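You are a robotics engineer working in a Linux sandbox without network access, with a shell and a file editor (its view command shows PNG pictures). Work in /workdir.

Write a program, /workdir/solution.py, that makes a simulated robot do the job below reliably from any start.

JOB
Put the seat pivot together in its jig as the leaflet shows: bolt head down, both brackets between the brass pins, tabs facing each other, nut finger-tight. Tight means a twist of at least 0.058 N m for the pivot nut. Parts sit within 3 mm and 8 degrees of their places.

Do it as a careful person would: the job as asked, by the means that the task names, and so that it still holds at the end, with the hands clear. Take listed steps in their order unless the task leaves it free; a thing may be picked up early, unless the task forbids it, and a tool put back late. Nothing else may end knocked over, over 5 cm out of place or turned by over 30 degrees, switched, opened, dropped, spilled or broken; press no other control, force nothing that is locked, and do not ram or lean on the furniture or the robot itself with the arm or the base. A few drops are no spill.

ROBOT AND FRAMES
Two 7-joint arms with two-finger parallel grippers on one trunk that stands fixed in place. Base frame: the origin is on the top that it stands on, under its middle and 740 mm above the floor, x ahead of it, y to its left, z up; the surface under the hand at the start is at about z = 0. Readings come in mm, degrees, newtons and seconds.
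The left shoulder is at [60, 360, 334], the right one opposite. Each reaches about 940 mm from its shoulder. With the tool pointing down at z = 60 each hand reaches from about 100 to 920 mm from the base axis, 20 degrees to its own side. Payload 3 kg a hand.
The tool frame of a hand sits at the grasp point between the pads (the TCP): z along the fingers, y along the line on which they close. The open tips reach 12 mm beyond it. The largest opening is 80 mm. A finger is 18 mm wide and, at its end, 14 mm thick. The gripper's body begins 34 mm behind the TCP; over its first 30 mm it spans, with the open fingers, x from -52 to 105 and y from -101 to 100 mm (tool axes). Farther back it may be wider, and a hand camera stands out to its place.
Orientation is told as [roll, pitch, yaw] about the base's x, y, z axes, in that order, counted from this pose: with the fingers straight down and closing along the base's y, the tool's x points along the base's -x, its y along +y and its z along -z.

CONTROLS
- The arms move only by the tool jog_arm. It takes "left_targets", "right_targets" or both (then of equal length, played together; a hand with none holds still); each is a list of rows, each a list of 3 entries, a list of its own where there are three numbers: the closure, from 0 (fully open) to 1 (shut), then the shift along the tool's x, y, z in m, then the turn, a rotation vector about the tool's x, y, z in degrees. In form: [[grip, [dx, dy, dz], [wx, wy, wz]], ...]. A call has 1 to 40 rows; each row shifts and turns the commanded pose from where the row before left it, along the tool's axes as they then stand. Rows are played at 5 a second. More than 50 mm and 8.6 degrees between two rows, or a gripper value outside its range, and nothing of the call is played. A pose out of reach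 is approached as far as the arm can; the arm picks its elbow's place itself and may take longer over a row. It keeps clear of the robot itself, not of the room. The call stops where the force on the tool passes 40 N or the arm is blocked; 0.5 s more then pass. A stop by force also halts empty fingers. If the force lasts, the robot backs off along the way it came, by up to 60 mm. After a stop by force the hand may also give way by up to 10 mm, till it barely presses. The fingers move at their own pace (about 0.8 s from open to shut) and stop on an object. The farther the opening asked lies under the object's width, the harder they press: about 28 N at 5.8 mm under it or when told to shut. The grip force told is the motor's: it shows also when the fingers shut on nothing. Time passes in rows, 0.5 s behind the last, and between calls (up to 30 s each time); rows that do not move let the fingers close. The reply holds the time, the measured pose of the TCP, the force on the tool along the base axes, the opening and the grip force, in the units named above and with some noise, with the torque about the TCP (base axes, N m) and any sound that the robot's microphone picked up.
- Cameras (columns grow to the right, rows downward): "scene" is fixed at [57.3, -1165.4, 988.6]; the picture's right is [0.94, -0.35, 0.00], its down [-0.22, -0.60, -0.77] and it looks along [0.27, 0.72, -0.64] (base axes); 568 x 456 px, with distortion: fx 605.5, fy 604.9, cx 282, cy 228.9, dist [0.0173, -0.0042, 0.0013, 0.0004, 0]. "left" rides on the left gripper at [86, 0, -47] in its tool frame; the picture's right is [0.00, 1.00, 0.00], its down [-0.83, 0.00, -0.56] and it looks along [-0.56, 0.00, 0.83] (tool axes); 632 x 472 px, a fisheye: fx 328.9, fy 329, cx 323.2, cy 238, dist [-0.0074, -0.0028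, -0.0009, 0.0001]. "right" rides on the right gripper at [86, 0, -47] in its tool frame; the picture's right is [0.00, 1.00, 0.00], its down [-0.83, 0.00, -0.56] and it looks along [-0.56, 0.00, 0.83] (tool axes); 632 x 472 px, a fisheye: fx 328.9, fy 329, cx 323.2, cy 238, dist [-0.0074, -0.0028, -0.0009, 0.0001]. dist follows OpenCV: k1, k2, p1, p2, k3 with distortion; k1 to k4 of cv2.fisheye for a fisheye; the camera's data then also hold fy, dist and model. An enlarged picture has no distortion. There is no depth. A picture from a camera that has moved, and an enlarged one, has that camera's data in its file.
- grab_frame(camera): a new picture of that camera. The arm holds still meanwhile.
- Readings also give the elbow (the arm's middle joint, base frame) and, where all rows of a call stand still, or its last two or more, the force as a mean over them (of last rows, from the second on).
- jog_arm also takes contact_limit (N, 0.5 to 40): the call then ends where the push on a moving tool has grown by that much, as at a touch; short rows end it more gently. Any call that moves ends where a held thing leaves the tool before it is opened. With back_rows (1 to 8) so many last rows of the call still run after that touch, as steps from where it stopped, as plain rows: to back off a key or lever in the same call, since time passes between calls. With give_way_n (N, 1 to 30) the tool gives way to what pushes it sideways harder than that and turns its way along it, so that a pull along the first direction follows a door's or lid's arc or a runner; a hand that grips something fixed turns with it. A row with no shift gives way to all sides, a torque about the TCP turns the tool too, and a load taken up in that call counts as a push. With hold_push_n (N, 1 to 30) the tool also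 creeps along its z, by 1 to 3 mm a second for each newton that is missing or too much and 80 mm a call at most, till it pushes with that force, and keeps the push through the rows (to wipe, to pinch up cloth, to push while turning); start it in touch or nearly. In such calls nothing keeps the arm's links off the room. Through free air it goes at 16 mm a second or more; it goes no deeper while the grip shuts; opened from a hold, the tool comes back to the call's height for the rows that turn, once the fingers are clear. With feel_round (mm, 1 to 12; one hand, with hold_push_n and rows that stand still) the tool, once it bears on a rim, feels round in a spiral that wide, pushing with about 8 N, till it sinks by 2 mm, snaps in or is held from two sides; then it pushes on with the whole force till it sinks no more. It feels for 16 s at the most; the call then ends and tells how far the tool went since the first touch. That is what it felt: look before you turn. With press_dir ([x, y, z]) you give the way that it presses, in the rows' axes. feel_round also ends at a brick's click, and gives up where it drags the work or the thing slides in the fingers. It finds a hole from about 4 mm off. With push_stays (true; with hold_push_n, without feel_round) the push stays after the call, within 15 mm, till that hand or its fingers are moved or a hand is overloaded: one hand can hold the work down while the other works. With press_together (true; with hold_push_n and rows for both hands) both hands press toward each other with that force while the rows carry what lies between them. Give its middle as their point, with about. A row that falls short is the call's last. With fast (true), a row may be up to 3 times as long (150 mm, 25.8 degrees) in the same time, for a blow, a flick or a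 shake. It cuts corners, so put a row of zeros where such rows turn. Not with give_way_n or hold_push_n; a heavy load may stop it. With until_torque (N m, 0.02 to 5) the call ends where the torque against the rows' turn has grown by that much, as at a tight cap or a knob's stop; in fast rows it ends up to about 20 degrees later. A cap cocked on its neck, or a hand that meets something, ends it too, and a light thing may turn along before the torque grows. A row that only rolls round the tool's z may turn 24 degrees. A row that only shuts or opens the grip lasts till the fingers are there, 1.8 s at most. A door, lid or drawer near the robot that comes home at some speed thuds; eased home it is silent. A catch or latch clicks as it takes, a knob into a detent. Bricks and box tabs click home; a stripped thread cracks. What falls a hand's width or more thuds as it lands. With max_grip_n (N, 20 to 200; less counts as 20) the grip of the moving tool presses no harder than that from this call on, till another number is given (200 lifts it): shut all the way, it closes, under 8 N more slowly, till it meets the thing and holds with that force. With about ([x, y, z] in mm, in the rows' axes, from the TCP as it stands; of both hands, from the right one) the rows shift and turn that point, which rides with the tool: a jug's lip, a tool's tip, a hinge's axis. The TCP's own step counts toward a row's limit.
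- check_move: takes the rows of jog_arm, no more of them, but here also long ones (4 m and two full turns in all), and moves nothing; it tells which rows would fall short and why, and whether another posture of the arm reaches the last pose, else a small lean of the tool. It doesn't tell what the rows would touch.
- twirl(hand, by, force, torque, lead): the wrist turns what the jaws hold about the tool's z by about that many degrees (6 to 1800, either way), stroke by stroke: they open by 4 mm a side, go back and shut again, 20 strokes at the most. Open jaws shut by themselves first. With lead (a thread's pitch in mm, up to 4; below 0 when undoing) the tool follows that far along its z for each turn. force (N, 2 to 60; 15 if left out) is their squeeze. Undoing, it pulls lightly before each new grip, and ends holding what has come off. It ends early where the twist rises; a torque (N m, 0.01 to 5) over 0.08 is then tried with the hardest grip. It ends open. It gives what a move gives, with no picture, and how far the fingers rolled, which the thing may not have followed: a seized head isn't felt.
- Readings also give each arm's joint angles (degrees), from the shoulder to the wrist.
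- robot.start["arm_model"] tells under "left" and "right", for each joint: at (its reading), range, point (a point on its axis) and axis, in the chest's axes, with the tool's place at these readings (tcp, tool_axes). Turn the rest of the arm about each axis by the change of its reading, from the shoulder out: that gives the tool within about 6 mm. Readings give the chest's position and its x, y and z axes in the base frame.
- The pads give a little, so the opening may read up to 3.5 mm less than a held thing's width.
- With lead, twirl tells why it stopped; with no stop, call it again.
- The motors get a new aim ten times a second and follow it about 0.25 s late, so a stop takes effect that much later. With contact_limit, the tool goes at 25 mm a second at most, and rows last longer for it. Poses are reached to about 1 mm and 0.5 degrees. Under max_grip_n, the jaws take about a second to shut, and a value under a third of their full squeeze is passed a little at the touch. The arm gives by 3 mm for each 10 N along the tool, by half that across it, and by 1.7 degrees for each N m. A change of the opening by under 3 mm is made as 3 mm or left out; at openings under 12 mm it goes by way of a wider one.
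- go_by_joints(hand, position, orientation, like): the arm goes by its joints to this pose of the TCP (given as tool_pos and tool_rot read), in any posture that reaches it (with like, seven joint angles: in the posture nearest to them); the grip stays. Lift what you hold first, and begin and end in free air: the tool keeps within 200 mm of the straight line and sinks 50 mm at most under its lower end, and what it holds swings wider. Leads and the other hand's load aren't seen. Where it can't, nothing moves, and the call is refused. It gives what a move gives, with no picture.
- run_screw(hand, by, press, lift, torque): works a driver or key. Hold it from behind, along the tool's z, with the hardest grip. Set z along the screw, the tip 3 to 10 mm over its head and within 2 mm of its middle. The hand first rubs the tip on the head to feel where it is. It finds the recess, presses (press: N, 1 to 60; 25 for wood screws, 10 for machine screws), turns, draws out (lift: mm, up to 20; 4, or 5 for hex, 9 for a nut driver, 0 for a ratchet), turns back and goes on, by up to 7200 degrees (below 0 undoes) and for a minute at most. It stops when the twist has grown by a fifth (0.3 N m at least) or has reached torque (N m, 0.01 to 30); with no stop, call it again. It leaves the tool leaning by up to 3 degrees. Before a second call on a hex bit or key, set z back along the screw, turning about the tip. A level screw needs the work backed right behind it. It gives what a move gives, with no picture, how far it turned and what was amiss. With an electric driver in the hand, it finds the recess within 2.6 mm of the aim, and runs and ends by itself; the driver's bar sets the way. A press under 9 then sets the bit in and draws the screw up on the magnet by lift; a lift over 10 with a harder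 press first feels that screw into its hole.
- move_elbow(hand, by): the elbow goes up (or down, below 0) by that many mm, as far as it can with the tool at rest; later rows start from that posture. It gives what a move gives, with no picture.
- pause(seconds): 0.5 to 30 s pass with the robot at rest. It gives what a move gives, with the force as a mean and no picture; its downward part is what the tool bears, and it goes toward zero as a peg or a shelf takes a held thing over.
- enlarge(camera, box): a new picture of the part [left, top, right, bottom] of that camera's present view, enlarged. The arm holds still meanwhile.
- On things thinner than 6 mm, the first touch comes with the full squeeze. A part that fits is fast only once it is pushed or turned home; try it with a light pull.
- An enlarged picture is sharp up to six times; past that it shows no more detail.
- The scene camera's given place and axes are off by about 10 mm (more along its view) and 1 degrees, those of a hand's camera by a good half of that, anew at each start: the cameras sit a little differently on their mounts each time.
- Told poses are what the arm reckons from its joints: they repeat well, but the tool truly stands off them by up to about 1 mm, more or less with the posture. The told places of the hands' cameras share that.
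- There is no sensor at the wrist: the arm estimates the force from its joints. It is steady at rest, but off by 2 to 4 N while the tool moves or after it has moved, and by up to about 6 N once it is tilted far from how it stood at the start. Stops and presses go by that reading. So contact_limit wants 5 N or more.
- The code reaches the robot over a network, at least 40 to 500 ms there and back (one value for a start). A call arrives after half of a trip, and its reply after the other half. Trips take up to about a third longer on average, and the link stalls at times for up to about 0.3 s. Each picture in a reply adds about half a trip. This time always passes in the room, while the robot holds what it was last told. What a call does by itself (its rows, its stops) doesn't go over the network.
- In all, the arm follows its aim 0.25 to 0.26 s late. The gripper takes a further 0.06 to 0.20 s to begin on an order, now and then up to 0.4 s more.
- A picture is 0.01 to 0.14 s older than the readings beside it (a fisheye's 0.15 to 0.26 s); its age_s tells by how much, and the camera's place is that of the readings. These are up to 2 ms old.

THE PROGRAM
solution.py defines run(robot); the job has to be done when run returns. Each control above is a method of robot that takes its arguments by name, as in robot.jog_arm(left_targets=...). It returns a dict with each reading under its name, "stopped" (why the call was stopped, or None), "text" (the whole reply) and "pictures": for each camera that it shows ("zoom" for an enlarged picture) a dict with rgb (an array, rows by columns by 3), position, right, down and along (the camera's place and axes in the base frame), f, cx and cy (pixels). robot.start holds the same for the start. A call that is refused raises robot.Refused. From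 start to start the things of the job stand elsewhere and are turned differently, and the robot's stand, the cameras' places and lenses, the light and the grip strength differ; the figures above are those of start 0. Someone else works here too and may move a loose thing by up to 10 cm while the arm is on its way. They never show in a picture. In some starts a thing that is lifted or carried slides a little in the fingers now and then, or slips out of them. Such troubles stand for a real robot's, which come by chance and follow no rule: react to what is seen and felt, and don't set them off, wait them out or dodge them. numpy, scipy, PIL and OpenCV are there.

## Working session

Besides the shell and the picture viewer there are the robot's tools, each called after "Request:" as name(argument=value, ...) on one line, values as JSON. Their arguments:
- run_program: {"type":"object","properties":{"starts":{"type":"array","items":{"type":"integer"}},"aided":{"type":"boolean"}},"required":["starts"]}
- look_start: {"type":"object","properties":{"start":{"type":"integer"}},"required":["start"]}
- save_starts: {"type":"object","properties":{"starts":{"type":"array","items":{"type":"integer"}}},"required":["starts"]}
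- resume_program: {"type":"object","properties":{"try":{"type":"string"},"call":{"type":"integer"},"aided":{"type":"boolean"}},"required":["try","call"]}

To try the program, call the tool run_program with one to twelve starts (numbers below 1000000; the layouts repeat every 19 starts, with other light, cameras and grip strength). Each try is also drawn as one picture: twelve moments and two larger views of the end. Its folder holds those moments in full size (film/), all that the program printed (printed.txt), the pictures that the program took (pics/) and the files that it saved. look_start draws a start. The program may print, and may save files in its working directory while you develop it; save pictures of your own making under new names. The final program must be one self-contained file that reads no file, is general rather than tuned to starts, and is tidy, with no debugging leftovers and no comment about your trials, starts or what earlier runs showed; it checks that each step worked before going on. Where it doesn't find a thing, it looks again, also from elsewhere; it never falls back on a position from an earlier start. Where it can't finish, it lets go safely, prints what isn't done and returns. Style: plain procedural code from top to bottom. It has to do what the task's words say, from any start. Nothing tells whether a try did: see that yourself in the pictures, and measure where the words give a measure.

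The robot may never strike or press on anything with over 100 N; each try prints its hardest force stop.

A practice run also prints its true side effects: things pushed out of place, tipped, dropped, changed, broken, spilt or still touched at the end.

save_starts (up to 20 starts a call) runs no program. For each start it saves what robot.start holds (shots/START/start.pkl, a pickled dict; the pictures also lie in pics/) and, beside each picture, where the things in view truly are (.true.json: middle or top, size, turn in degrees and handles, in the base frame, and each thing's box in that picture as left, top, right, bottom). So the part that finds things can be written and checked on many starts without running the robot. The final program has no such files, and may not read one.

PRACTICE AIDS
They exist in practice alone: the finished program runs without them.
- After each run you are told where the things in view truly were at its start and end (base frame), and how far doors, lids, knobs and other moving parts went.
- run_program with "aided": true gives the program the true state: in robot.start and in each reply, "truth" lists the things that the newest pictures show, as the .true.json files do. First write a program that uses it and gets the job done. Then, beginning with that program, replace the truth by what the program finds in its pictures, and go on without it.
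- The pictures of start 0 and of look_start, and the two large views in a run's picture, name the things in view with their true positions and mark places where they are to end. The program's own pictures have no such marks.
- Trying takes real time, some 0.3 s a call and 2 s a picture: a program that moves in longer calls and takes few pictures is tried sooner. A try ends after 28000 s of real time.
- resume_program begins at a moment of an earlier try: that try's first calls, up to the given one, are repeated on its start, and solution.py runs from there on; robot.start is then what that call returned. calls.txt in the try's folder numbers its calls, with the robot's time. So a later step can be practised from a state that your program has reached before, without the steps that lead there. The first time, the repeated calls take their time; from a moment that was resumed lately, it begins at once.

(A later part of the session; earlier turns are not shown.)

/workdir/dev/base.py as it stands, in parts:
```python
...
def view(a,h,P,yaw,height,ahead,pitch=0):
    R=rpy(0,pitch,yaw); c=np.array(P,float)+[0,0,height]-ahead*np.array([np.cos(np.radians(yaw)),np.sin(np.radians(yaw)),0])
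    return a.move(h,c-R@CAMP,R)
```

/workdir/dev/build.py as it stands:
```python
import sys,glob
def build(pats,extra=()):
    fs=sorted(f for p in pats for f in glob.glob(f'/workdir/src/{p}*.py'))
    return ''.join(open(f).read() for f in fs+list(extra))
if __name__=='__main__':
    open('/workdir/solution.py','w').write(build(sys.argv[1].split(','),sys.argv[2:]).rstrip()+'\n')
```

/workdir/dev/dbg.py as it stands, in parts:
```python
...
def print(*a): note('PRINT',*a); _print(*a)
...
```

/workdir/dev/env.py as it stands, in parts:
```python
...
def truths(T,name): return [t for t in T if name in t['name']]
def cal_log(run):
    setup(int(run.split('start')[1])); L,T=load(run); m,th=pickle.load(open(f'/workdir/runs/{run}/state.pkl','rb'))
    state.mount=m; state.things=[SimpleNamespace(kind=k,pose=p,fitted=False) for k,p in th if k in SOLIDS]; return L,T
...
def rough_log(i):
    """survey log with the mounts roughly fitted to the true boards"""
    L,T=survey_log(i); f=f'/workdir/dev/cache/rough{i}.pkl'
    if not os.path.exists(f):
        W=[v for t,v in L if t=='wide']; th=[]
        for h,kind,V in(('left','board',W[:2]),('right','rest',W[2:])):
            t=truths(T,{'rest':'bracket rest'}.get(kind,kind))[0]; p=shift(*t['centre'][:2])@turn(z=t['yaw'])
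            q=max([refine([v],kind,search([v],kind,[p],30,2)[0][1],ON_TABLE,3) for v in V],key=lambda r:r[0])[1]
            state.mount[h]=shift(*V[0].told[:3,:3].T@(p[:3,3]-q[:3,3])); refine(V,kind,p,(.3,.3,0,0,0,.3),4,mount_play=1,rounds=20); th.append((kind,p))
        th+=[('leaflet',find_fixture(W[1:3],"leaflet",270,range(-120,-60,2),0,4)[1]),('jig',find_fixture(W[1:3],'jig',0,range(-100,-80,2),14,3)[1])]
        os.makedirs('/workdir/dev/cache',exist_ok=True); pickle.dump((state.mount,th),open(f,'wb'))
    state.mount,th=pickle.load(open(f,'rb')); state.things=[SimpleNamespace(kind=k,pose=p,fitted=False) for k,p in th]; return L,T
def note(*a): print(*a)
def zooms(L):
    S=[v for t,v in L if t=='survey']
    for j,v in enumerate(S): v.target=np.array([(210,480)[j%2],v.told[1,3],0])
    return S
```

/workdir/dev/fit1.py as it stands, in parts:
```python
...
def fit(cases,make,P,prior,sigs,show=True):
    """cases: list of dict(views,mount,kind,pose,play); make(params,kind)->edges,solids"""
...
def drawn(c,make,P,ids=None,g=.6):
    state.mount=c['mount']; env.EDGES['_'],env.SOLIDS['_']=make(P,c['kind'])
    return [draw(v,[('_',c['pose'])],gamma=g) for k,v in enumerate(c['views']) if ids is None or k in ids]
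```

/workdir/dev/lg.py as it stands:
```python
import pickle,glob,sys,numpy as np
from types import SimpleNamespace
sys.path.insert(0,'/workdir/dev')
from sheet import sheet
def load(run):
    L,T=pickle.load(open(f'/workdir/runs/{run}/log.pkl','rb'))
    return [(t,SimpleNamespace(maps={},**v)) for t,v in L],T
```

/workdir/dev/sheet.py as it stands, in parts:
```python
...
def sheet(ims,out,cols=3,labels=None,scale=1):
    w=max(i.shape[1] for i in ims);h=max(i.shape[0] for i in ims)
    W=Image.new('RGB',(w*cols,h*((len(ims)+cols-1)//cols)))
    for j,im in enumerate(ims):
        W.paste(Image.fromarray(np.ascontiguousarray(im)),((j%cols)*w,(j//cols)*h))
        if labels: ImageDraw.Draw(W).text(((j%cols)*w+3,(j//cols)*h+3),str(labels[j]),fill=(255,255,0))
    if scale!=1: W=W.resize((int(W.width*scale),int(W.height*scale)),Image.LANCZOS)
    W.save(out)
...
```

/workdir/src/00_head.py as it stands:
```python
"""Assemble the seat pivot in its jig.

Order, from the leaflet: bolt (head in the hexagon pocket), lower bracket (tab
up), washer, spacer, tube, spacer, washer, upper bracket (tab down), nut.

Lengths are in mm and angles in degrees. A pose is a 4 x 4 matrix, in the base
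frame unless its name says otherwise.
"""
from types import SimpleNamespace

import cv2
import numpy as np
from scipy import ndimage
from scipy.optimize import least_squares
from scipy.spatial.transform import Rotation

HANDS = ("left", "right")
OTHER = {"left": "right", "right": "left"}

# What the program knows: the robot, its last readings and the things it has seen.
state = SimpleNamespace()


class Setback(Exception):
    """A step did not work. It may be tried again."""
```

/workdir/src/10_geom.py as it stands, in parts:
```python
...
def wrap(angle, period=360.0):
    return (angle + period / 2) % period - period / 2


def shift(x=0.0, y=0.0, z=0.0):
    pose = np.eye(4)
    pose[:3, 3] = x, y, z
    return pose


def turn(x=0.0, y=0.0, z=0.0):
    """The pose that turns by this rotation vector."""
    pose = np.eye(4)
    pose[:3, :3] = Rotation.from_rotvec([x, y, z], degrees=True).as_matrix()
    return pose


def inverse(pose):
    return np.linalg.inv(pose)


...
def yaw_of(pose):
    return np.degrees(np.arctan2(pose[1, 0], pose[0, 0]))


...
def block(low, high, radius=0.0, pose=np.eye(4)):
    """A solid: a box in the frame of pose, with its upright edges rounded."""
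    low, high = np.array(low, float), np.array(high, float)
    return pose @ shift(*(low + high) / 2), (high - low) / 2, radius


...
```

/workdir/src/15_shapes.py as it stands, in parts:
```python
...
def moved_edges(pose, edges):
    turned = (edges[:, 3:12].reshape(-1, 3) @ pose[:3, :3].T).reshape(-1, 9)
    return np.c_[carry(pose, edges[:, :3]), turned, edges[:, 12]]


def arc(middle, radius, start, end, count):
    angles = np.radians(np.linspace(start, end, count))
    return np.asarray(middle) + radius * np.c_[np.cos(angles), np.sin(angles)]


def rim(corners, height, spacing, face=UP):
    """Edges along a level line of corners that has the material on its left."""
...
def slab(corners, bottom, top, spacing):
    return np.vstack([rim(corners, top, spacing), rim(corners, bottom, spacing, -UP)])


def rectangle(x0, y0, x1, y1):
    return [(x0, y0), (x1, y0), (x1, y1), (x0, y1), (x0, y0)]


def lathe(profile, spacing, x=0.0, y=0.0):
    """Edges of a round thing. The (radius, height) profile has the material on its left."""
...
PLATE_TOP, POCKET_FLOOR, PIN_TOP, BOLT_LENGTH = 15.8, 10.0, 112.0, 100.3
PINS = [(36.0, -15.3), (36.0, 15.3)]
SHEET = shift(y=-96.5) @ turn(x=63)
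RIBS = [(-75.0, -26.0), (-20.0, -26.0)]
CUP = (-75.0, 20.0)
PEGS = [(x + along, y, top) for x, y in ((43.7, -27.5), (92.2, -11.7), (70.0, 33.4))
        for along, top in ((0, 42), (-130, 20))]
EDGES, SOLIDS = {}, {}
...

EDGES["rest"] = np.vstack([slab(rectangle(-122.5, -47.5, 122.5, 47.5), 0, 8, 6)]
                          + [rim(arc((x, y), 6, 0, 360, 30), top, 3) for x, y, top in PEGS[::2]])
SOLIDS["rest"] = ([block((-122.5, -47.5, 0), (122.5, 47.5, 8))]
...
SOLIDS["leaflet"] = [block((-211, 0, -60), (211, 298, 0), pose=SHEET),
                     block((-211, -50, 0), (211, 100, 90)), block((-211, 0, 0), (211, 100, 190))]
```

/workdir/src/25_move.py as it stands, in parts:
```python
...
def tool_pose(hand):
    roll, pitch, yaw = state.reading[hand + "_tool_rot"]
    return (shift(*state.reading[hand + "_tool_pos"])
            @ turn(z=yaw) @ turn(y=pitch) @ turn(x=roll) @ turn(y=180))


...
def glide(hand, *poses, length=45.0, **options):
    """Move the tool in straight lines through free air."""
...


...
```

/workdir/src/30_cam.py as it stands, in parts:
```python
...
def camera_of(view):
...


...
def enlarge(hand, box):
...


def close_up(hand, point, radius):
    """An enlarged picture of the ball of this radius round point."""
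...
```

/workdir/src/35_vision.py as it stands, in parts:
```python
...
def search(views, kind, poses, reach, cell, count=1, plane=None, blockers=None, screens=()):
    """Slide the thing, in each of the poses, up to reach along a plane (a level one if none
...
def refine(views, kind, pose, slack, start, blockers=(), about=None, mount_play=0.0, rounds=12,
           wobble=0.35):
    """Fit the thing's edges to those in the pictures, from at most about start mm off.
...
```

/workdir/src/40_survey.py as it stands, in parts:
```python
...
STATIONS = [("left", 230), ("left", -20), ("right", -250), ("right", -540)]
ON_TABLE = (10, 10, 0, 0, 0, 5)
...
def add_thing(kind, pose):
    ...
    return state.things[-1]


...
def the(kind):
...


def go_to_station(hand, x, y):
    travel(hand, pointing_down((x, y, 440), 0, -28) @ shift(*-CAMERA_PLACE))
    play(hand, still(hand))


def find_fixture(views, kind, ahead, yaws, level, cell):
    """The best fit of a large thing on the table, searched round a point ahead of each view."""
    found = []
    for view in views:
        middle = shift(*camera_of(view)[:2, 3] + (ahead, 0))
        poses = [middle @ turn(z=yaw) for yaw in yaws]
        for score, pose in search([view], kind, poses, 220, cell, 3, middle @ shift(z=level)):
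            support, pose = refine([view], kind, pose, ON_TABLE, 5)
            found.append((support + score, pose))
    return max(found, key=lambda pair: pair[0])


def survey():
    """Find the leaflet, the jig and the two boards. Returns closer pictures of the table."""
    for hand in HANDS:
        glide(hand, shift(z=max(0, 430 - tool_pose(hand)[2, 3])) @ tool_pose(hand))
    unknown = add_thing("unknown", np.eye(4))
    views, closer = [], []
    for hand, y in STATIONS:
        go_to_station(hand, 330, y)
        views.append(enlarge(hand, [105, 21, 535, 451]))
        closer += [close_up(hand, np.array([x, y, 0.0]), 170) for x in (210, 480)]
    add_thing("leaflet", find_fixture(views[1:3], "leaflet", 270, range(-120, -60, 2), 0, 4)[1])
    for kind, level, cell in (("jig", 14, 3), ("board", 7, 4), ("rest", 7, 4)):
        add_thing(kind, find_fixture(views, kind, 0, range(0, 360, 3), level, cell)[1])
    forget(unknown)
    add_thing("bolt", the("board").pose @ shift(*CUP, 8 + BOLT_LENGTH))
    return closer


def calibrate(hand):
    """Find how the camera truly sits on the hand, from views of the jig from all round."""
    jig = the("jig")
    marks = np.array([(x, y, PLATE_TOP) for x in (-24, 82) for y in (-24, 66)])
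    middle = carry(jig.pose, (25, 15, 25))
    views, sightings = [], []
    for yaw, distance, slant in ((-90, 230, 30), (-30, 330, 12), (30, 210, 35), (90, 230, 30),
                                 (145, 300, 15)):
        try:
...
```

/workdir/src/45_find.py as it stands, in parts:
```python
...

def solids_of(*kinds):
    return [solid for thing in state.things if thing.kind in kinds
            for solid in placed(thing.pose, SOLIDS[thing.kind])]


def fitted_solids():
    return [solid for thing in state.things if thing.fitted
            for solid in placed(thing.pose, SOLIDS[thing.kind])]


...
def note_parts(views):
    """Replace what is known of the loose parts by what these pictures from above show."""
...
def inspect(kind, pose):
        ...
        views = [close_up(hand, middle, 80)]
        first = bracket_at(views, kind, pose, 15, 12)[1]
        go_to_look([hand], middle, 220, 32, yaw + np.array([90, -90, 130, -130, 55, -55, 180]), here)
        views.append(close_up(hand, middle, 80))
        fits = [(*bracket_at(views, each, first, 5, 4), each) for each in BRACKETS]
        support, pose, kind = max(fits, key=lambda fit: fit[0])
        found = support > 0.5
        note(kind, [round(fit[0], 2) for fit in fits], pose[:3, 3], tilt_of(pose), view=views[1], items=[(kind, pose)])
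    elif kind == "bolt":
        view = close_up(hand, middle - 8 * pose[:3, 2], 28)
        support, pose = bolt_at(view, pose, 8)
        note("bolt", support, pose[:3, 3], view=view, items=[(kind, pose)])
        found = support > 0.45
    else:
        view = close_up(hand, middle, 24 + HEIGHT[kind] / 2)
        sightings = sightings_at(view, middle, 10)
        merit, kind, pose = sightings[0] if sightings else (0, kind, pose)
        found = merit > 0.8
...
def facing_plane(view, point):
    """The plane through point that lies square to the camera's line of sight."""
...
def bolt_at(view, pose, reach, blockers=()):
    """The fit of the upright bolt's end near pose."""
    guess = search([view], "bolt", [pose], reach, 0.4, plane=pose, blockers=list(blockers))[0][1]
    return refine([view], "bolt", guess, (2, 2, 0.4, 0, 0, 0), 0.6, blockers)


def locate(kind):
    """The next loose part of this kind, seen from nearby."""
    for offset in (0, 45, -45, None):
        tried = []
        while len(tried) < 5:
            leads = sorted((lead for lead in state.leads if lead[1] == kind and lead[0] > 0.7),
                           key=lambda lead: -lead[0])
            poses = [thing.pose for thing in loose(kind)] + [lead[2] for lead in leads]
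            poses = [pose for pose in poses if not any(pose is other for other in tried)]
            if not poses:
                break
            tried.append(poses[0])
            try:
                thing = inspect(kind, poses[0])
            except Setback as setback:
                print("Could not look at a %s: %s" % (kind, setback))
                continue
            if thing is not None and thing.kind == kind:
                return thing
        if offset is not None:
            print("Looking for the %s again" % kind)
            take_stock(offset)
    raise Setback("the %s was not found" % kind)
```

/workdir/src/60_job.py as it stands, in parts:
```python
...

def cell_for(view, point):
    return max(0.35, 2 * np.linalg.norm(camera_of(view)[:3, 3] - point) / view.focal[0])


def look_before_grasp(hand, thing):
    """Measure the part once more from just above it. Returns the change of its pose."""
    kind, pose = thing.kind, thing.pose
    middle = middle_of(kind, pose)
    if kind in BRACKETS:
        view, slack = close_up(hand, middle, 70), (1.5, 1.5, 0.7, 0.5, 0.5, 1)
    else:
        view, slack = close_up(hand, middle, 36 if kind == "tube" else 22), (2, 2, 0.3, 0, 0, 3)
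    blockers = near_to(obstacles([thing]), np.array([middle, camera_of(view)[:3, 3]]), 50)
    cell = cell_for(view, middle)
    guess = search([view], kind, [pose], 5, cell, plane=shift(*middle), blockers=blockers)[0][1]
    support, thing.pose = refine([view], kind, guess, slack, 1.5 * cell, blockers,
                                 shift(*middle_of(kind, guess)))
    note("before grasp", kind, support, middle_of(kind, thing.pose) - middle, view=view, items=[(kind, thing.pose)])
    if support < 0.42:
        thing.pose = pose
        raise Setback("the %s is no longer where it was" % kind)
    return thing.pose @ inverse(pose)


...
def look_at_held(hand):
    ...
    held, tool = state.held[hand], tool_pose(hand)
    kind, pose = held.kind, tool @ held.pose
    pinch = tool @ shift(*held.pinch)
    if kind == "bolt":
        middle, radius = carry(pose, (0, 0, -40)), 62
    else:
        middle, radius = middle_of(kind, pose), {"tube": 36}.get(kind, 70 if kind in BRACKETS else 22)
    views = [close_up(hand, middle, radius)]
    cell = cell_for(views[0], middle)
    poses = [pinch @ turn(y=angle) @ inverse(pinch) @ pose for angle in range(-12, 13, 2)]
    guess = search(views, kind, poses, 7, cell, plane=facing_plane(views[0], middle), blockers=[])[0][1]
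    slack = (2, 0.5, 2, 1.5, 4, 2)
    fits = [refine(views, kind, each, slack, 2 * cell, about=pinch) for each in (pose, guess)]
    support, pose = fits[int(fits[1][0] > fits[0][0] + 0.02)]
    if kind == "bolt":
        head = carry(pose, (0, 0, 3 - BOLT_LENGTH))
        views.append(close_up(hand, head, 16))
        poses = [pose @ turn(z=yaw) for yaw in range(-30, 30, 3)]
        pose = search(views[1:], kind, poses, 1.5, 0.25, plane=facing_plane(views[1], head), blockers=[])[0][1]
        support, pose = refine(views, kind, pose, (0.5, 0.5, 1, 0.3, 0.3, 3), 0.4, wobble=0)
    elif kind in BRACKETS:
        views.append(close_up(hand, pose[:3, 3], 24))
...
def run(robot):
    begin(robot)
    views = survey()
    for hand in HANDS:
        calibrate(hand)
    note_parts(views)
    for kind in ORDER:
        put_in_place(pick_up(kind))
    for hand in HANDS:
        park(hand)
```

View /workdir/v/a.png

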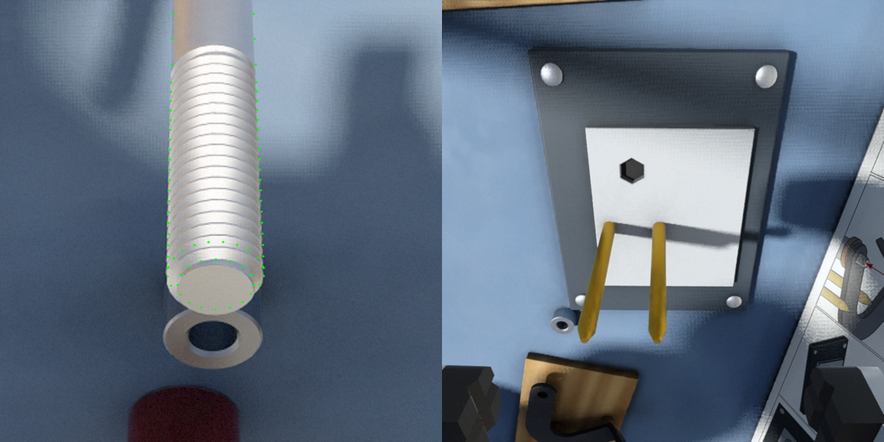

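```bash
cd /workdir; python3 - <<'E'
s=open('src/35_vision.py').read()
s+='''def cell_for(view, point):
    return max(0.45, 2.2 * np.linalg.norm(camera_of(view)[:3, 3] - point) / view.focal[0])


def match(view, kind, poses, plane, reach, slack, blockers=(), about=None):
    """Search along the plane, then refine the first pose and the best finds about the plane's
    origin, or the pose about. Returns the best (support, pose)."""
    cell = cell_for(view, plane[:3, 3])
    guesses = [poses[0]] + [pose for _, pose in search([view], kind, poses, reach, cell, 3, plane,
                                                       list(blockers))]
    about = shift(*plane[:3, 3]) if about is None else about
    fits = [refine([view], kind, guess, slack, 1.5 * cell, blockers,
                   guess @ inverse(poses[0]) @ about) for guess in guesses]
    return max(fits, key=lambda fit: fit[0] + 0.02 * (fit is fits[0]))


'''
open('src/35_vision.py','w').write(s)
s=open('src/45_find.py').read()
a=s.index('    guess = search([view], "bolt"'); b=s.index('def locate')
s=s[:a]+'''    return match(view, "bolt", [pose], pose, reach, (2, 2, 0.4, 0, 0, 0), blockers)


'''+s[b:]
open('src/45_find.py','w').write(s)
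s=open('src/60_job.py').read()
a=s.index('def cell_for'); b=s.index('def look_before')
s=s[:a]+s[b:]
a=s.index('    cell = cell_for(view, middle)\n    guess = search([view], kind, [pose], 5'); b=s.index('    note("before grasp"')
s=s[:a]+'''    support, thing.pose = match(view, kind, [pose], shift(*middle), 5, slack, blockers)
'''+s[b:]
a=s.index('    cell = cell_for(views[0], middle)'); b=s.index('    if kind == "bolt":\n        head')
s=s[:a]+'''    poses = [pinch @ turn(y=angle) @ inverse(pinch) @ pose
             for angle in sorted(range(-12, 13, 2), key=abs)]
    support, pose = match(views[0], kind, poses, facing_plane(views[0], middle), 7,
                          (2, 0.5, 2, 1.5, 4, 2), about=pinch)
'''+s[b:]
open('src/60_job.py','w').write(s)
E
cd dev; python3 -c "
from env import *
L,T=cal_log('009_start3'); V=[v for t,v in L if t=='bolt'][3:]
for v in V: s,p=bolt_at(v,shift(338,131,108.3),8); print(s,p[:3,3])
from PIL import Image
sheet([np.array(Image.open('../runs/011_start3/pics/075_zoom.png').convert('RGB'))],'../v/a.png',1,scale=.7)"
```

```text
0.6546275019645691 [335.2 133.5 108.5]
0.5931267142295837 [334.6 133.6 108.4]
```

View /workdir/v/a.png

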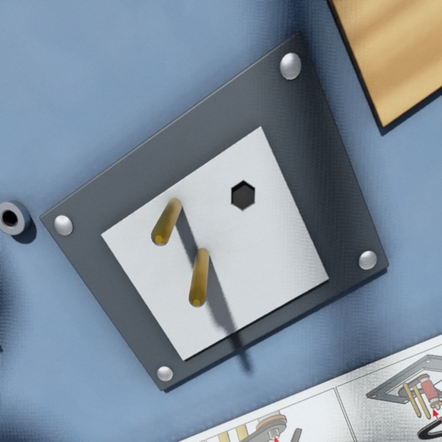

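```bash
cd /workdir; python3 - <<'E'
s=open('src/40_survey.py').read()
a=s.index('def survey'); b=s.index('def calibrate')
s=s[:a]+'''def note_fixtures(wide, closer):
    """Find the leaflet, the jig and the two boards in pictures from above."""
    state.things = []
    add_thing("leaflet", find_fixture(wide[1:3], "leaflet", 270, range(-120, -60, 2), 0, 4)[1])
    add_thing("jig", find_fixture(wide, "jig", 0, range(0, 360, 3), 14, 3)[1])
    for kind in ("board", "rest"):
        pose = find_fixture(wide, kind, 0, range(0, 360, 3), 7, 4)[1]
        fits = [refine(closer, kind, pose @ turn(z=yaw), ON_TABLE, 4, wobble=1) for yaw in (0, 180)]
        note(kind, [round(fit[0], 3) for fit in fits])
        add_thing(kind, max(fits, key=lambda fit: fit[0])[1])
    add_thing("bolt", the("board").pose @ shift(*CUP, 8 + BOLT_LENGTH))


def survey():
    """Take wide and closer pictures of the table from above."""
    for hand in HANDS:
        glide(hand, shift(z=max(0, 430 - tool_pose(hand)[2, 3])) @ tool_pose(hand))
    add_thing("unknown", np.eye(4))
    wide, closer = [], []
    for hand, y in STATIONS:
        go_to_station(hand, 330, y)
        wide.append(enlarge(hand, [105, 21, 535, 451]))
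        closer += [close_up(hand, np.array([x, y, 0.0]), 170) for x in (210, 480)]
    return wide, closer


'''+s[b:]
s=s.replace('''        for score, pose in search([view], kind, poses, 220, cell, 3, middle @ shift(z=level)):''','''        for score, pose in search([view], kind, poses, 220, cell, 3, middle @ shift(z=level),
                                  screens=solids_of("leaflet", "jig", "board")):''')
a=s.index('def go_to_station')
t=open('src/45_find.py').read(); i=t.index('def solids_of'); j=t.index('def fitted_solids')
s=s[:a]+t[i:j]+s[a:]; open('src/45_find.py','w').write(t[:i]+t[j:])
open('src/40_survey.py','w').write(s)
s=open('src/60_job.py').read()
s=s.replace('''    views = survey()
    for hand in HANDS:
        calibrate(hand)
    note_parts(views)
''','''    wide, closer = survey()
    note_fixtures(wide, closer)
    for hand in HANDS:
        calibrate(hand)
    jig = the("jig").pose
    note_fixtures(wide, closer)
    the("jig").pose = jig
    note_parts(closer)
''')
open('src/60_job.py','w').write(s)
s=open('src/15_shapes.py').read()
s=s.replace("+ [rim(arc((x, y), 6, 0, 360, 30), top, 3) for x, y, top in PEGS[::2]])","+ [lathe([(6, 12), (6, top), (0, top)], 3, x, y) for x, y, top in PEGS[::2]])")
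open('src/15_shapes.py','w').write(s)
E
cd dev; cat > t_big.py <<'E'
from env import *
import env
for i in map(int,sys.argv[1:]):
    out=[]; env.note=lambda *a:out.append(a[1])
    L,T=(rough_log if i>=100 else survey_log)(i%100); W=[v for t,v in L if t=='wide']; t0=time.time()
    note_fixtures(W,zooms(L))
    for kind in('leaflet','board','rest'):
        tr=truths(T,{'rest':'bracket rest'}.get(kind,kind)); p=the(kind).pose
        if tr: out.append(np.r_[p[:2,3]-tr[0]['centre'][:2],wrap(yaw_of(p)-tr[0]['yaw'],360)].round().astype(int).tolist())
    print(i,str(out).replace(' ',''),round(time.time()-t0,1))
E
(python3 t_big.py $(seq 0 18) > /tmp/a.txt & python3 t_big.py $(seq 100 118) >/tmp/b.txt; wait; paste /tmp/a.txt /tmp/b.txt)
```

```text
0 [[0.466,0.369],[0.685,0.511],[0,19,0],[-3,-2,1],[-3,8,0]] 7.1	100 [[0.762,0.559],[0.692,0.515],[1,12,0],[0,0,0],[0,1,0]] 7.2
1 [[0.555,0.492],[0.699,0.511],[5,-5,0],[-4,-2,0],[2,-4,0]] 6.8	101 [[0.776,0.594],[0.718,0.513],[1,-1,0],[0,0,0],[0,1,0]] 6.7
2 [[0.497,0.407],[0.581,0.356],[-2,4,0],[-1,-5,0],[0,4,0]] 4.6	102 [[0.622,0.508],[0.712,0.416],[3,9,0],[0,0,0],[0,0,0]] 5.3
3 [[0.725,0.61],[0.369,0.462],[-3,-2,0],[-6,-4,0],[-9,-3,-1]] 4.5	103 [[0.748,0.625],[0.397,0.534],[2,1,0],[0,0,0],[0,1,0]] 4.7
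4 [[0.618,0.478],[0.533,0.408],[4,-3,0],[3,-1,1],[-3,1,0]] 6.5	104 [[0.753,0.509],[0.721,0.534],[2,10,0],[0,0,0],[0,0,1]] 6.6
5 [[0.617,0.491],[0.576,0.455],[11,5,0],[-1,-1,0],[5,4,0]] 7.1	105 [[0.637,0.521],[0.698,0.516],[3,0,0],[0,0,0],[0,0,0]] 6.9
6 [[0.55,0.457],[0.662,0.496],[-1,-6,-1],[1,-2,-1],[-4,-4,-1]] 7.3	106 [[0.702,0.601],[0.729,0.533],[2,1,0],[0,0,0],[0,1,0]] 7.4
7 [[0.619,0.446],[0.694,0.415],[7,20,0],[-3,7,0],[2,12,0]] 6.8	107 [[0.791,0.548],[0.734,0.447],[3,7,0],[0,0,0],[0,0,0]] 7.3
8 [[0.61,0.516],[0.631,0.383],[3,-13,1],[-2,-6,0],[2,-2,0]] 7.3	108 [[0.722,0.593],[0.755,0.457],[3,1,0],[0,0,0],[0,0,0]] 7.3
9 [[0.542,0.404],[0.604,0.47],[9,4,0],[3,-6,1],[3,-1,-1]] 6.7	109 [[0.726,0.489],[0.652,0.494],[2,137,3],[0,0,0],[0,1,0]] 7.2
10 [[0.661,0.33],[0.562,0.394],[5,8,0],[0,-4,1],[-3,-1,0]] 5.1	110 [[0.717,0.369],[0.765,0.503],[3,4,0],[0,0,0],[0,0,0]] 4.5
11 [[0.706,0.594],[0.666,0.459],[-4,-8,0],[-4,-5,0],[-3,9,0]] 4.5	111 [[0.756,0.594],[0.66,0.46],[2,0,0],[0,0,0],[0,0,0]] 4.6
12 [[0.518,0.341],[0.405,0.499],[6,8,0],[1,5,0],[0,-3,-180]] 5.6	112 [[0.751,0.442],[0.527,0.423],[1,0,0],[0,0,0],[0,0,-180]] 6.8
13 [[0.561,0.359],[0.645,0.515],[0,5,0],[-4,-3,0],[-5,9,0]] 7.5	113 [[0.775,0.39],[0.756,0.58],[1,1,0],[0,0,0],[0,0,0]] 7.6
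14 [[0.538,0.42],[0.668,0.506],[3,6,-1],[-1,7,-1],[-4,7,0]] 6.9	114 [[0.746,0.515],[0.701,0.523],[3,10,-1],[0,0,0],[0,0,0]] 6.8
15 [[0.48,0.417],[0.52,0.367],[0,-1,0],[-2,-2,0],[-2,-3,0]] 7.0	115 [[0.613,0.51],[0.721,0.433],[1,1,0],[1,0,0],[0,0,0]] 6.8
16 [[0.552,0.415],[0.637,0.492],[13,-13,0],[6,-4,0],[3,0,0]] 7.1	116 [[0.721,0.54],[0.743,0.534],[3,-2,0],[0,0,0],[0,0,0]] 6.1
17 [[0.683,0.499],[0.361,0.472],[-1,0,1],[0,-2,0],[0,-3,0]] 6.9	117 [[0.757,0.529],[0.436,0.573],[0,1,0],[0,0,0],[0,0,0]] 6.9
18 [[0.613,0.405],[0.512,0.464],[5,-1,-1],[11,-6,0],[-1,-4,0]] 7.1	118 [[0.69,0.437],[0.616,0.533],[3,2,0],[0,0,0],[0,0,0]] 7.1
```

```bash
cd /workdir/dev; cat > m_leaf.py <<'E'
from fit1 import *
def mk(q,kind):
    S=shift(y=q['y'],z=q['z'])@turn(x=q['a']); return moved_edges(S,rim([(-q['w'],250),(-q['w'],0),(q['w'],0),(q['w'],250)],0,4)),[]
cs=[]
for i in (0,1,2,3,4,7,8,11,12,13,14,17):
    L,T=rough_log(i); t=truths(T,'leaflet')[0]
    cs.append(dict(views=[v for t_,v in L],mount=dict(state.mount),kind='',pose=shift(*t['centre'][:2])@turn(z=t['yaw']),play=(.2,.2,0,0,0,.2)))
    p0=cs[-1]['pose']
P=dict(y=-96.5,z=0,a=63,w=210); P=fit(cs,mk,P,dict(y=5,z=2,a=5,w=5),[8,8,6,6,4,4,3,3,2,2,1.5,1.5,1,1],show=False); print(P)
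sheet(drawn(cs[0],mk,P,(3,6))+drawn(cs[3],mk,P,(6,)),'../v/a.png',3,scale=.7)
E
python3 m_leaf.py
```

```text
{'y': np.float64(-96.63442319582923), 'z': np.float64(5.622107712822027), 'a': np.float64(59.93089155068071), 'w': np.float64(210.42080113389827)}
```

View /workdir/v/a.png

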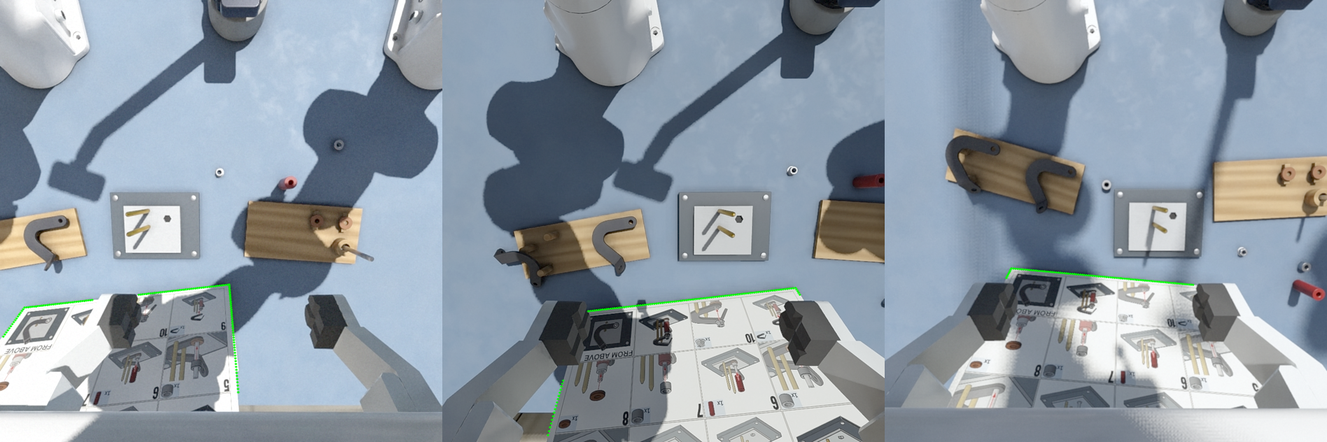

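```bash
cd /workdir; python3 - <<'E'
s=open('src/15_shapes.py').read()
s=s.replace("SHEET = shift(y=-96.5) @ turn(x=63)","SHEET = shift(y=-96.6, z=5.6) @ turn(x=60)")
s=s.replace('''block((-211, -50, 0), (211, 100, 90)), block((-211, 0, 0), (211, 100, 190))]''','''block((-211, -97, 0), (211, 0, 6)),
                     block((-211, -50, 0), (211, 100, 86)), block((-211, 0, 0), (211, 100, 173))]''')
s=s.replace('''EDGES["rest"] = np.vstack([slab(rectangle(-122.5, -47.5, 122.5, 47.5), 0, 8, 6)]
''','''EDGES["rest"] = np.vstack([slab(rectangle(-122.5, -47.5, 122.5, 47.5), 0, 8, 6),
                           moved_edges(shift(-103, -27.5, 22), EDGES["strip"][::3])]
''')
open('src/15_shapes.py','w').write(s)
s=open('src/40_survey.py').read()
s=s.replace('''    add_thing("leaflet", find_fixture(wide[1:3], "leaflet", 270, range(-120, -60, 2), 0, 4)[1])
''','''    pose = find_fixture(wide[1:3], "leaflet", 270, range(-120, -60, 2), 0, 4)[1]
    fits = [refine(wide[1:], "leaflet", pose @ shift(x), ON_TABLE, 8, rounds=7, wobble=3)
            for x in range(-180, 181, 20)]
    add_thing("leaflet", max(fits, key=lambda fit: fit[0])[1])
''')
open('src/40_survey.py','w').write(s)
E
cd dev; rm cache/rough*; (python3 t_big.py $(seq 0 18) > /tmp/a.txt & python3 t_big.py $(seq 100 118) >/tmp/b.txt; wait; paste /tmp/a.txt /tmp/b.txt | sed 's/\[\[[0-9.]*,[0-9.]*\],/[/g'); cd ..; python3 dev/build.py 0,1,2,3,4,5,6 dev/dbg.py
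```

```text
0 [[0.679,0.471],[-3,6,0],[-3,-2,1],[-3,8,0]] 8.8	100 [[0.71,0.474],[-3,11,0],[0,0,0],[0,0,0]] 8.8
1 [[0.688,0.459],[5,-1,0],[-4,-2,0],[1,-5,0]] 8.6	101 [[0.708,0.461],[0,0,0],[0,0,0],[0,1,0]] 8.0
2 [[0.539,0.336],[-4,-5,0],[-1,-5,0],[-1,4,0]] 8.5	102 [[0.721,0.392],[-6,-1,0],[0,0,0],[0,0,0]] 8.2
3 [[0.486,0.345],[-9,-2,0],[-6,-4,0],[-9,-3,-1]] 8.4	103 [[0.577,0.373],[0,1,0],[0,0,0],[0,0,0]] 8.8
4 [[0.517,0.371],[2,-7,0],[3,-1,1],[-3,1,0]] 8.0	104 [[0.718,0.477],[-1,1,0],[0,0,0],[0,0,0]] 8.5
5 [[0.534,0.383],[7,3,0],[-1,-1,0],[5,4,0]] 8.0	105 [[0.702,0.435],[-1,0,0],[0,0,0],[0,0,0]] 6.1
6 [[0.63,0.421],[-3,-8,-1],[1,-2,-1],[-4,-4,-1]] 7.6	106 [[0.735,0.454],[0,0,0],[0,0,0],[0,0,0]] 8.9
7 [[0.695,0.325],[-1,4,0],[-3,7,0],[2,12,0]] 8.6	107 [[0.741,0.366],[-2,-1,0],[0,0,0],[0,0,0]] 8.9
8 [[0.544,0.339],[-4,0,1],[-2,-6,0],[3,-3,0]] 8.9	108 [[0.746,0.415],[-2,1,1],[0,0,0],[0,0,0]] 9.3
9 [[0.618,0.394],[3,-5,0],[3,-6,1],[3,-1,-1]] 8.8	109 [[0.663,0.413],[-7,3,0],[0,0,0],[0,1,0]] 8.8
10 [[0.489,0.347],[2,2,0],[0,-4,1],[-3,-1,0]] 9.0	110 [[0.773,0.459],[-1,1,0],[0,0,0],[0,0,0]] 9.7
11 [[0.699,0.422],[15,110,0],[-4,-5,0],[-3,9,0]] 9.1	111 [[0.699,0.422],[-1,0,0],[0,0,0],[0,0,0]] 9.4
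12 [[0.435,0.391],[3,-3,0],[1,5,0],[0,-3,0]] 9.1	112 [[0.463,0.415],[-1,1,0],[0,0,0],[0,0,0]] 9.2
13 [[0.602,0.452],[-2,2,0],[-4,-3,0],[-5,8,0]] 9.3	113 [[0.747,0.501],[-3,1,0],[0,0,0],[0,0,0]] 6.9
14 [[0.67,0.461],[-1,3,-1],[-1,7,-1],[-4,7,0]] 9.4	114 [[0.716,0.479],[-1,0,-1],[0,0,0],[0,0,0]] 8.8
15 [[0.518,0.342],[-6,-5,0],[-2,-2,0],[-1,-4,0]] 8.7	115 [[0.717,0.401],[0,0,0],[1,0,0],[0,0,0]] 9.5
16 [[0.54,0.448],[10,7,0],[6,-4,0],[3,0,0]] 7.0	116 [[0.719,0.489],[1,0,0],[0,0,0],[0,0,0]] 8.5
17 [[0.44,0.338],[0,-3,0],[0,-2,0],[-1,-3,0]] 6.2	117 [[0.59,0.392],[-1,1,1],[0,0,0],[0,0,0]] 7.7
18 [[0.495,0.387],[8,-2,0],[11,-6,0],[-1,-4,0]] 7.6	118 [[0.635,0.435],[1,0,0],[0,0,0],[0,0,0]] 9.0
```

Request:
run_program(starts=[3], aided=true)

```text
start 3: the program ran to its end; ended at 266 s after 135 calls; force stops 0; side effects: pivot lower is still touched; picture: runs/012_start3/film.png
truly, at the start (base frame, mm): pivot bolt middle [335.0, 134.0, 58.0], turned -87.0 degrees; lower hinge bracket middle [318.0, -361.0, 36.0], turned -105.0 degrees; leather pivot washer middle [289.0, 132.0, 18.0], turned -87.0 degrees; pivot spacer middle [312.0, -254.0, 6.0], turned 118.0 degrees; pivot tube middle [509.0, 130.0, 24.0], turned 135.0 degrees; pivot spacer middle [470.0, 135.0, 6.0], turned 179.0 degrees; leather pivot washer middle [292.0, 77.0, 18.0], turned -87.0 degrees; upper hinge bracket middle [283.0, -486.0, 31.0], turned -105.0 degrees; pivot nut middle [441.0, 12.0, 5.0], turned -9.0 degrees; leaflet middle [591.0, -241.0, 133.0], turned -95.0 degrees; hardware board middle [319.0, 58.0, 15.0], turned -87.0 degrees
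truly, at the end (base frame, mm): pivot bolt middle [370.0, -130.0, 61.0], turned -150.0 degrees; lower hinge bracket middle [318.0, -361.0, 81.0], turned -106.0 degrees; leather pivot washer middle [289.0, 132.0, 18.0], turned -87.0 degrees; pivot spacer middle [312.0, -254.0, 6.0], turned 118.0 degrees; pivot tube middle [509.0, 130.0, 24.0], turned 135.0 degrees; pivot spacer middle [470.0, 135.0, 6.0], turned 179.0 degrees; leather pivot washer middle [292.0, 77.0, 18.0], turned -87.0 degrees; upper hinge bracket middle [283.0, -486.0, 31.0], turned -105.0 degrees; pivot nut middle [441.0, 12.0, 5.0], turned -9.0 degrees; bracket rest middle [290.0, -425.0, 21.0], turned -105.0 degrees; leaflet middle [591.0, -241.0, 133.0], turned -95.0 degrees; hardware board middle [319.0, 58.0, 15.0], turned -87.0 degrees
CRASH
```

```bash
cd /workdir; cat runs/012_start3/notes.txt
```

```text
c26 30s  board [0.73, 0.613]
c26 30s  rest [0.492, 0.344]
c69 110s  board [0.749, 0.625]
c69 110s  rest [0.575, 0.373]
c69 110s  ===== pick bolt cpu 68 real 153
c74 150s [0] bolt 0.58 [334.82 133.77 108.35]
c74 150s  grasp cost 1.35
c78 156s [1] before grasp bolt 0.61 [-0.09 -0.13 -0.01]
c82 163s  at grasp [ 0.03  0.06 -0.46]
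c86 167s [2] held bolt 0.59 [ 0.51 -0.21  0.21] [-0.17 -0.15 -0.43] 8.00
c86 167s  ===== put left cpu 70 real 193
c90 172s [3] held bolt 0.54 [-0.33 -0.05  0.36] [0.54 0.15 0.19] 8.00
c91 172s [4] jig 0.73 [ 369.77 -130.2     0.05] -90.13
c92 172s [5] pocket 0.70 [ 370.03 -130.28    0.05]
c96 181s  at entry [-0.15 -0.51  1.56] [-0.09 -0.37 -0.3 ]
c97 183s  went to [-0.05  0.39 -4.74] [0.2, 2.6, -1.0]
c98 185s  seated False 0.00 [0.05 0.19 1.06] [-0.3, 3.1, 2.7]
c101 188s [6] jig 0.74 [ 369.62 -130.13    0.05] -90.16
c102 188s [7] tip 0.68 [ 0.48 -0.5   0.38]
c102 188s  ===== pick lower bracket cpu 71 real 218
c116 219s [8] lower bracket [0.76, 0.64] [ 290.48 -318.64   21.71] 0.01
c116 219s  grasp cost 3.56
c127 253s [9] before grasp lower bracket 0.77 [-0.36 -0.66  0.17]
c131 261s  at grasp [-0.09 -0.21 -0.31]
c135 265s [10] held lower bracket 0.82 [-0.31  0.9   0.42] [ 0.29 -0.07 -0.52] 20.80
c135 265s  ===== put left cpu 86 real 285
c135 265s  Traceback (most recent call last):
  File "solution.py", line 1787, in run
    try: _run(robot)
         ~~~~^^^^^^^
  File "solution.py", line 1750, in run
    put_in_place(pick_up(kind))
    ~~~~~~~~~~~~^^^^^^^^^^^^^^^
  File "solution.py", line 1784, in put_in_place
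    def put_in_place(hand): _snap('put '+hand); return _put_in_place(hand)
                                                       ~~~~~~~~~~~~~^^^^^^
  File "solution.py", line 1709, in put_in_place
    raise Setback("the %s cannot be put in place as it is held" % kind)
<run_path>.Setback: the lower bracket cannot be put in place as it is held

c135 265s  END cpu 86 real 285
```

```bash
cd /workdir && wc -l src/* dev/* && cat src/00_head.py src/10_geom.py src/15_shapes.py
```

```text
     27 src/00_head.py
    114 src/10_geom.py
    190 src/15_shapes.py
    230 src/20_arm.py
    101 src/25_move.py
    102 src/30_cam.py
    231 src/35_vision.py
    107 src/40_survey.py
    267 src/45_find.py
    168 src/50_grasp.py
    215 src/60_job.py
     49 dev/base.py
      6 dev/build.py
      0 dev/cache
     17 dev/collect0.py
     41 dev/collect1.py
     30 dev/collect2.py
     37 dev/dbg.py
     37 dev/env.py
     61 dev/fit0.py
     36 dev/fit1.py
      7 dev/lg.py
     19 dev/m_br.py
     31 dev/m_br2.py
     17 dev/m_jig.py
     10 dev/m_leaf.py
     27 dev/m_misc.py
      2 dev/m_right.npy
     25 dev/m_rings.py
      5 dev/pics.py
     13 dev/sheet.py
     10 dev/t_big.py
     16 dev/t_br.py
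     17 dev/t_ik.py
     25 dev/t_plan.py
     17 dev/t_red.py
     13 dev/t_spots.py
     11 dev/t_stock.py
     19 dev/tri.py
   2350 totalwc: dev/cache: Is a directory
```

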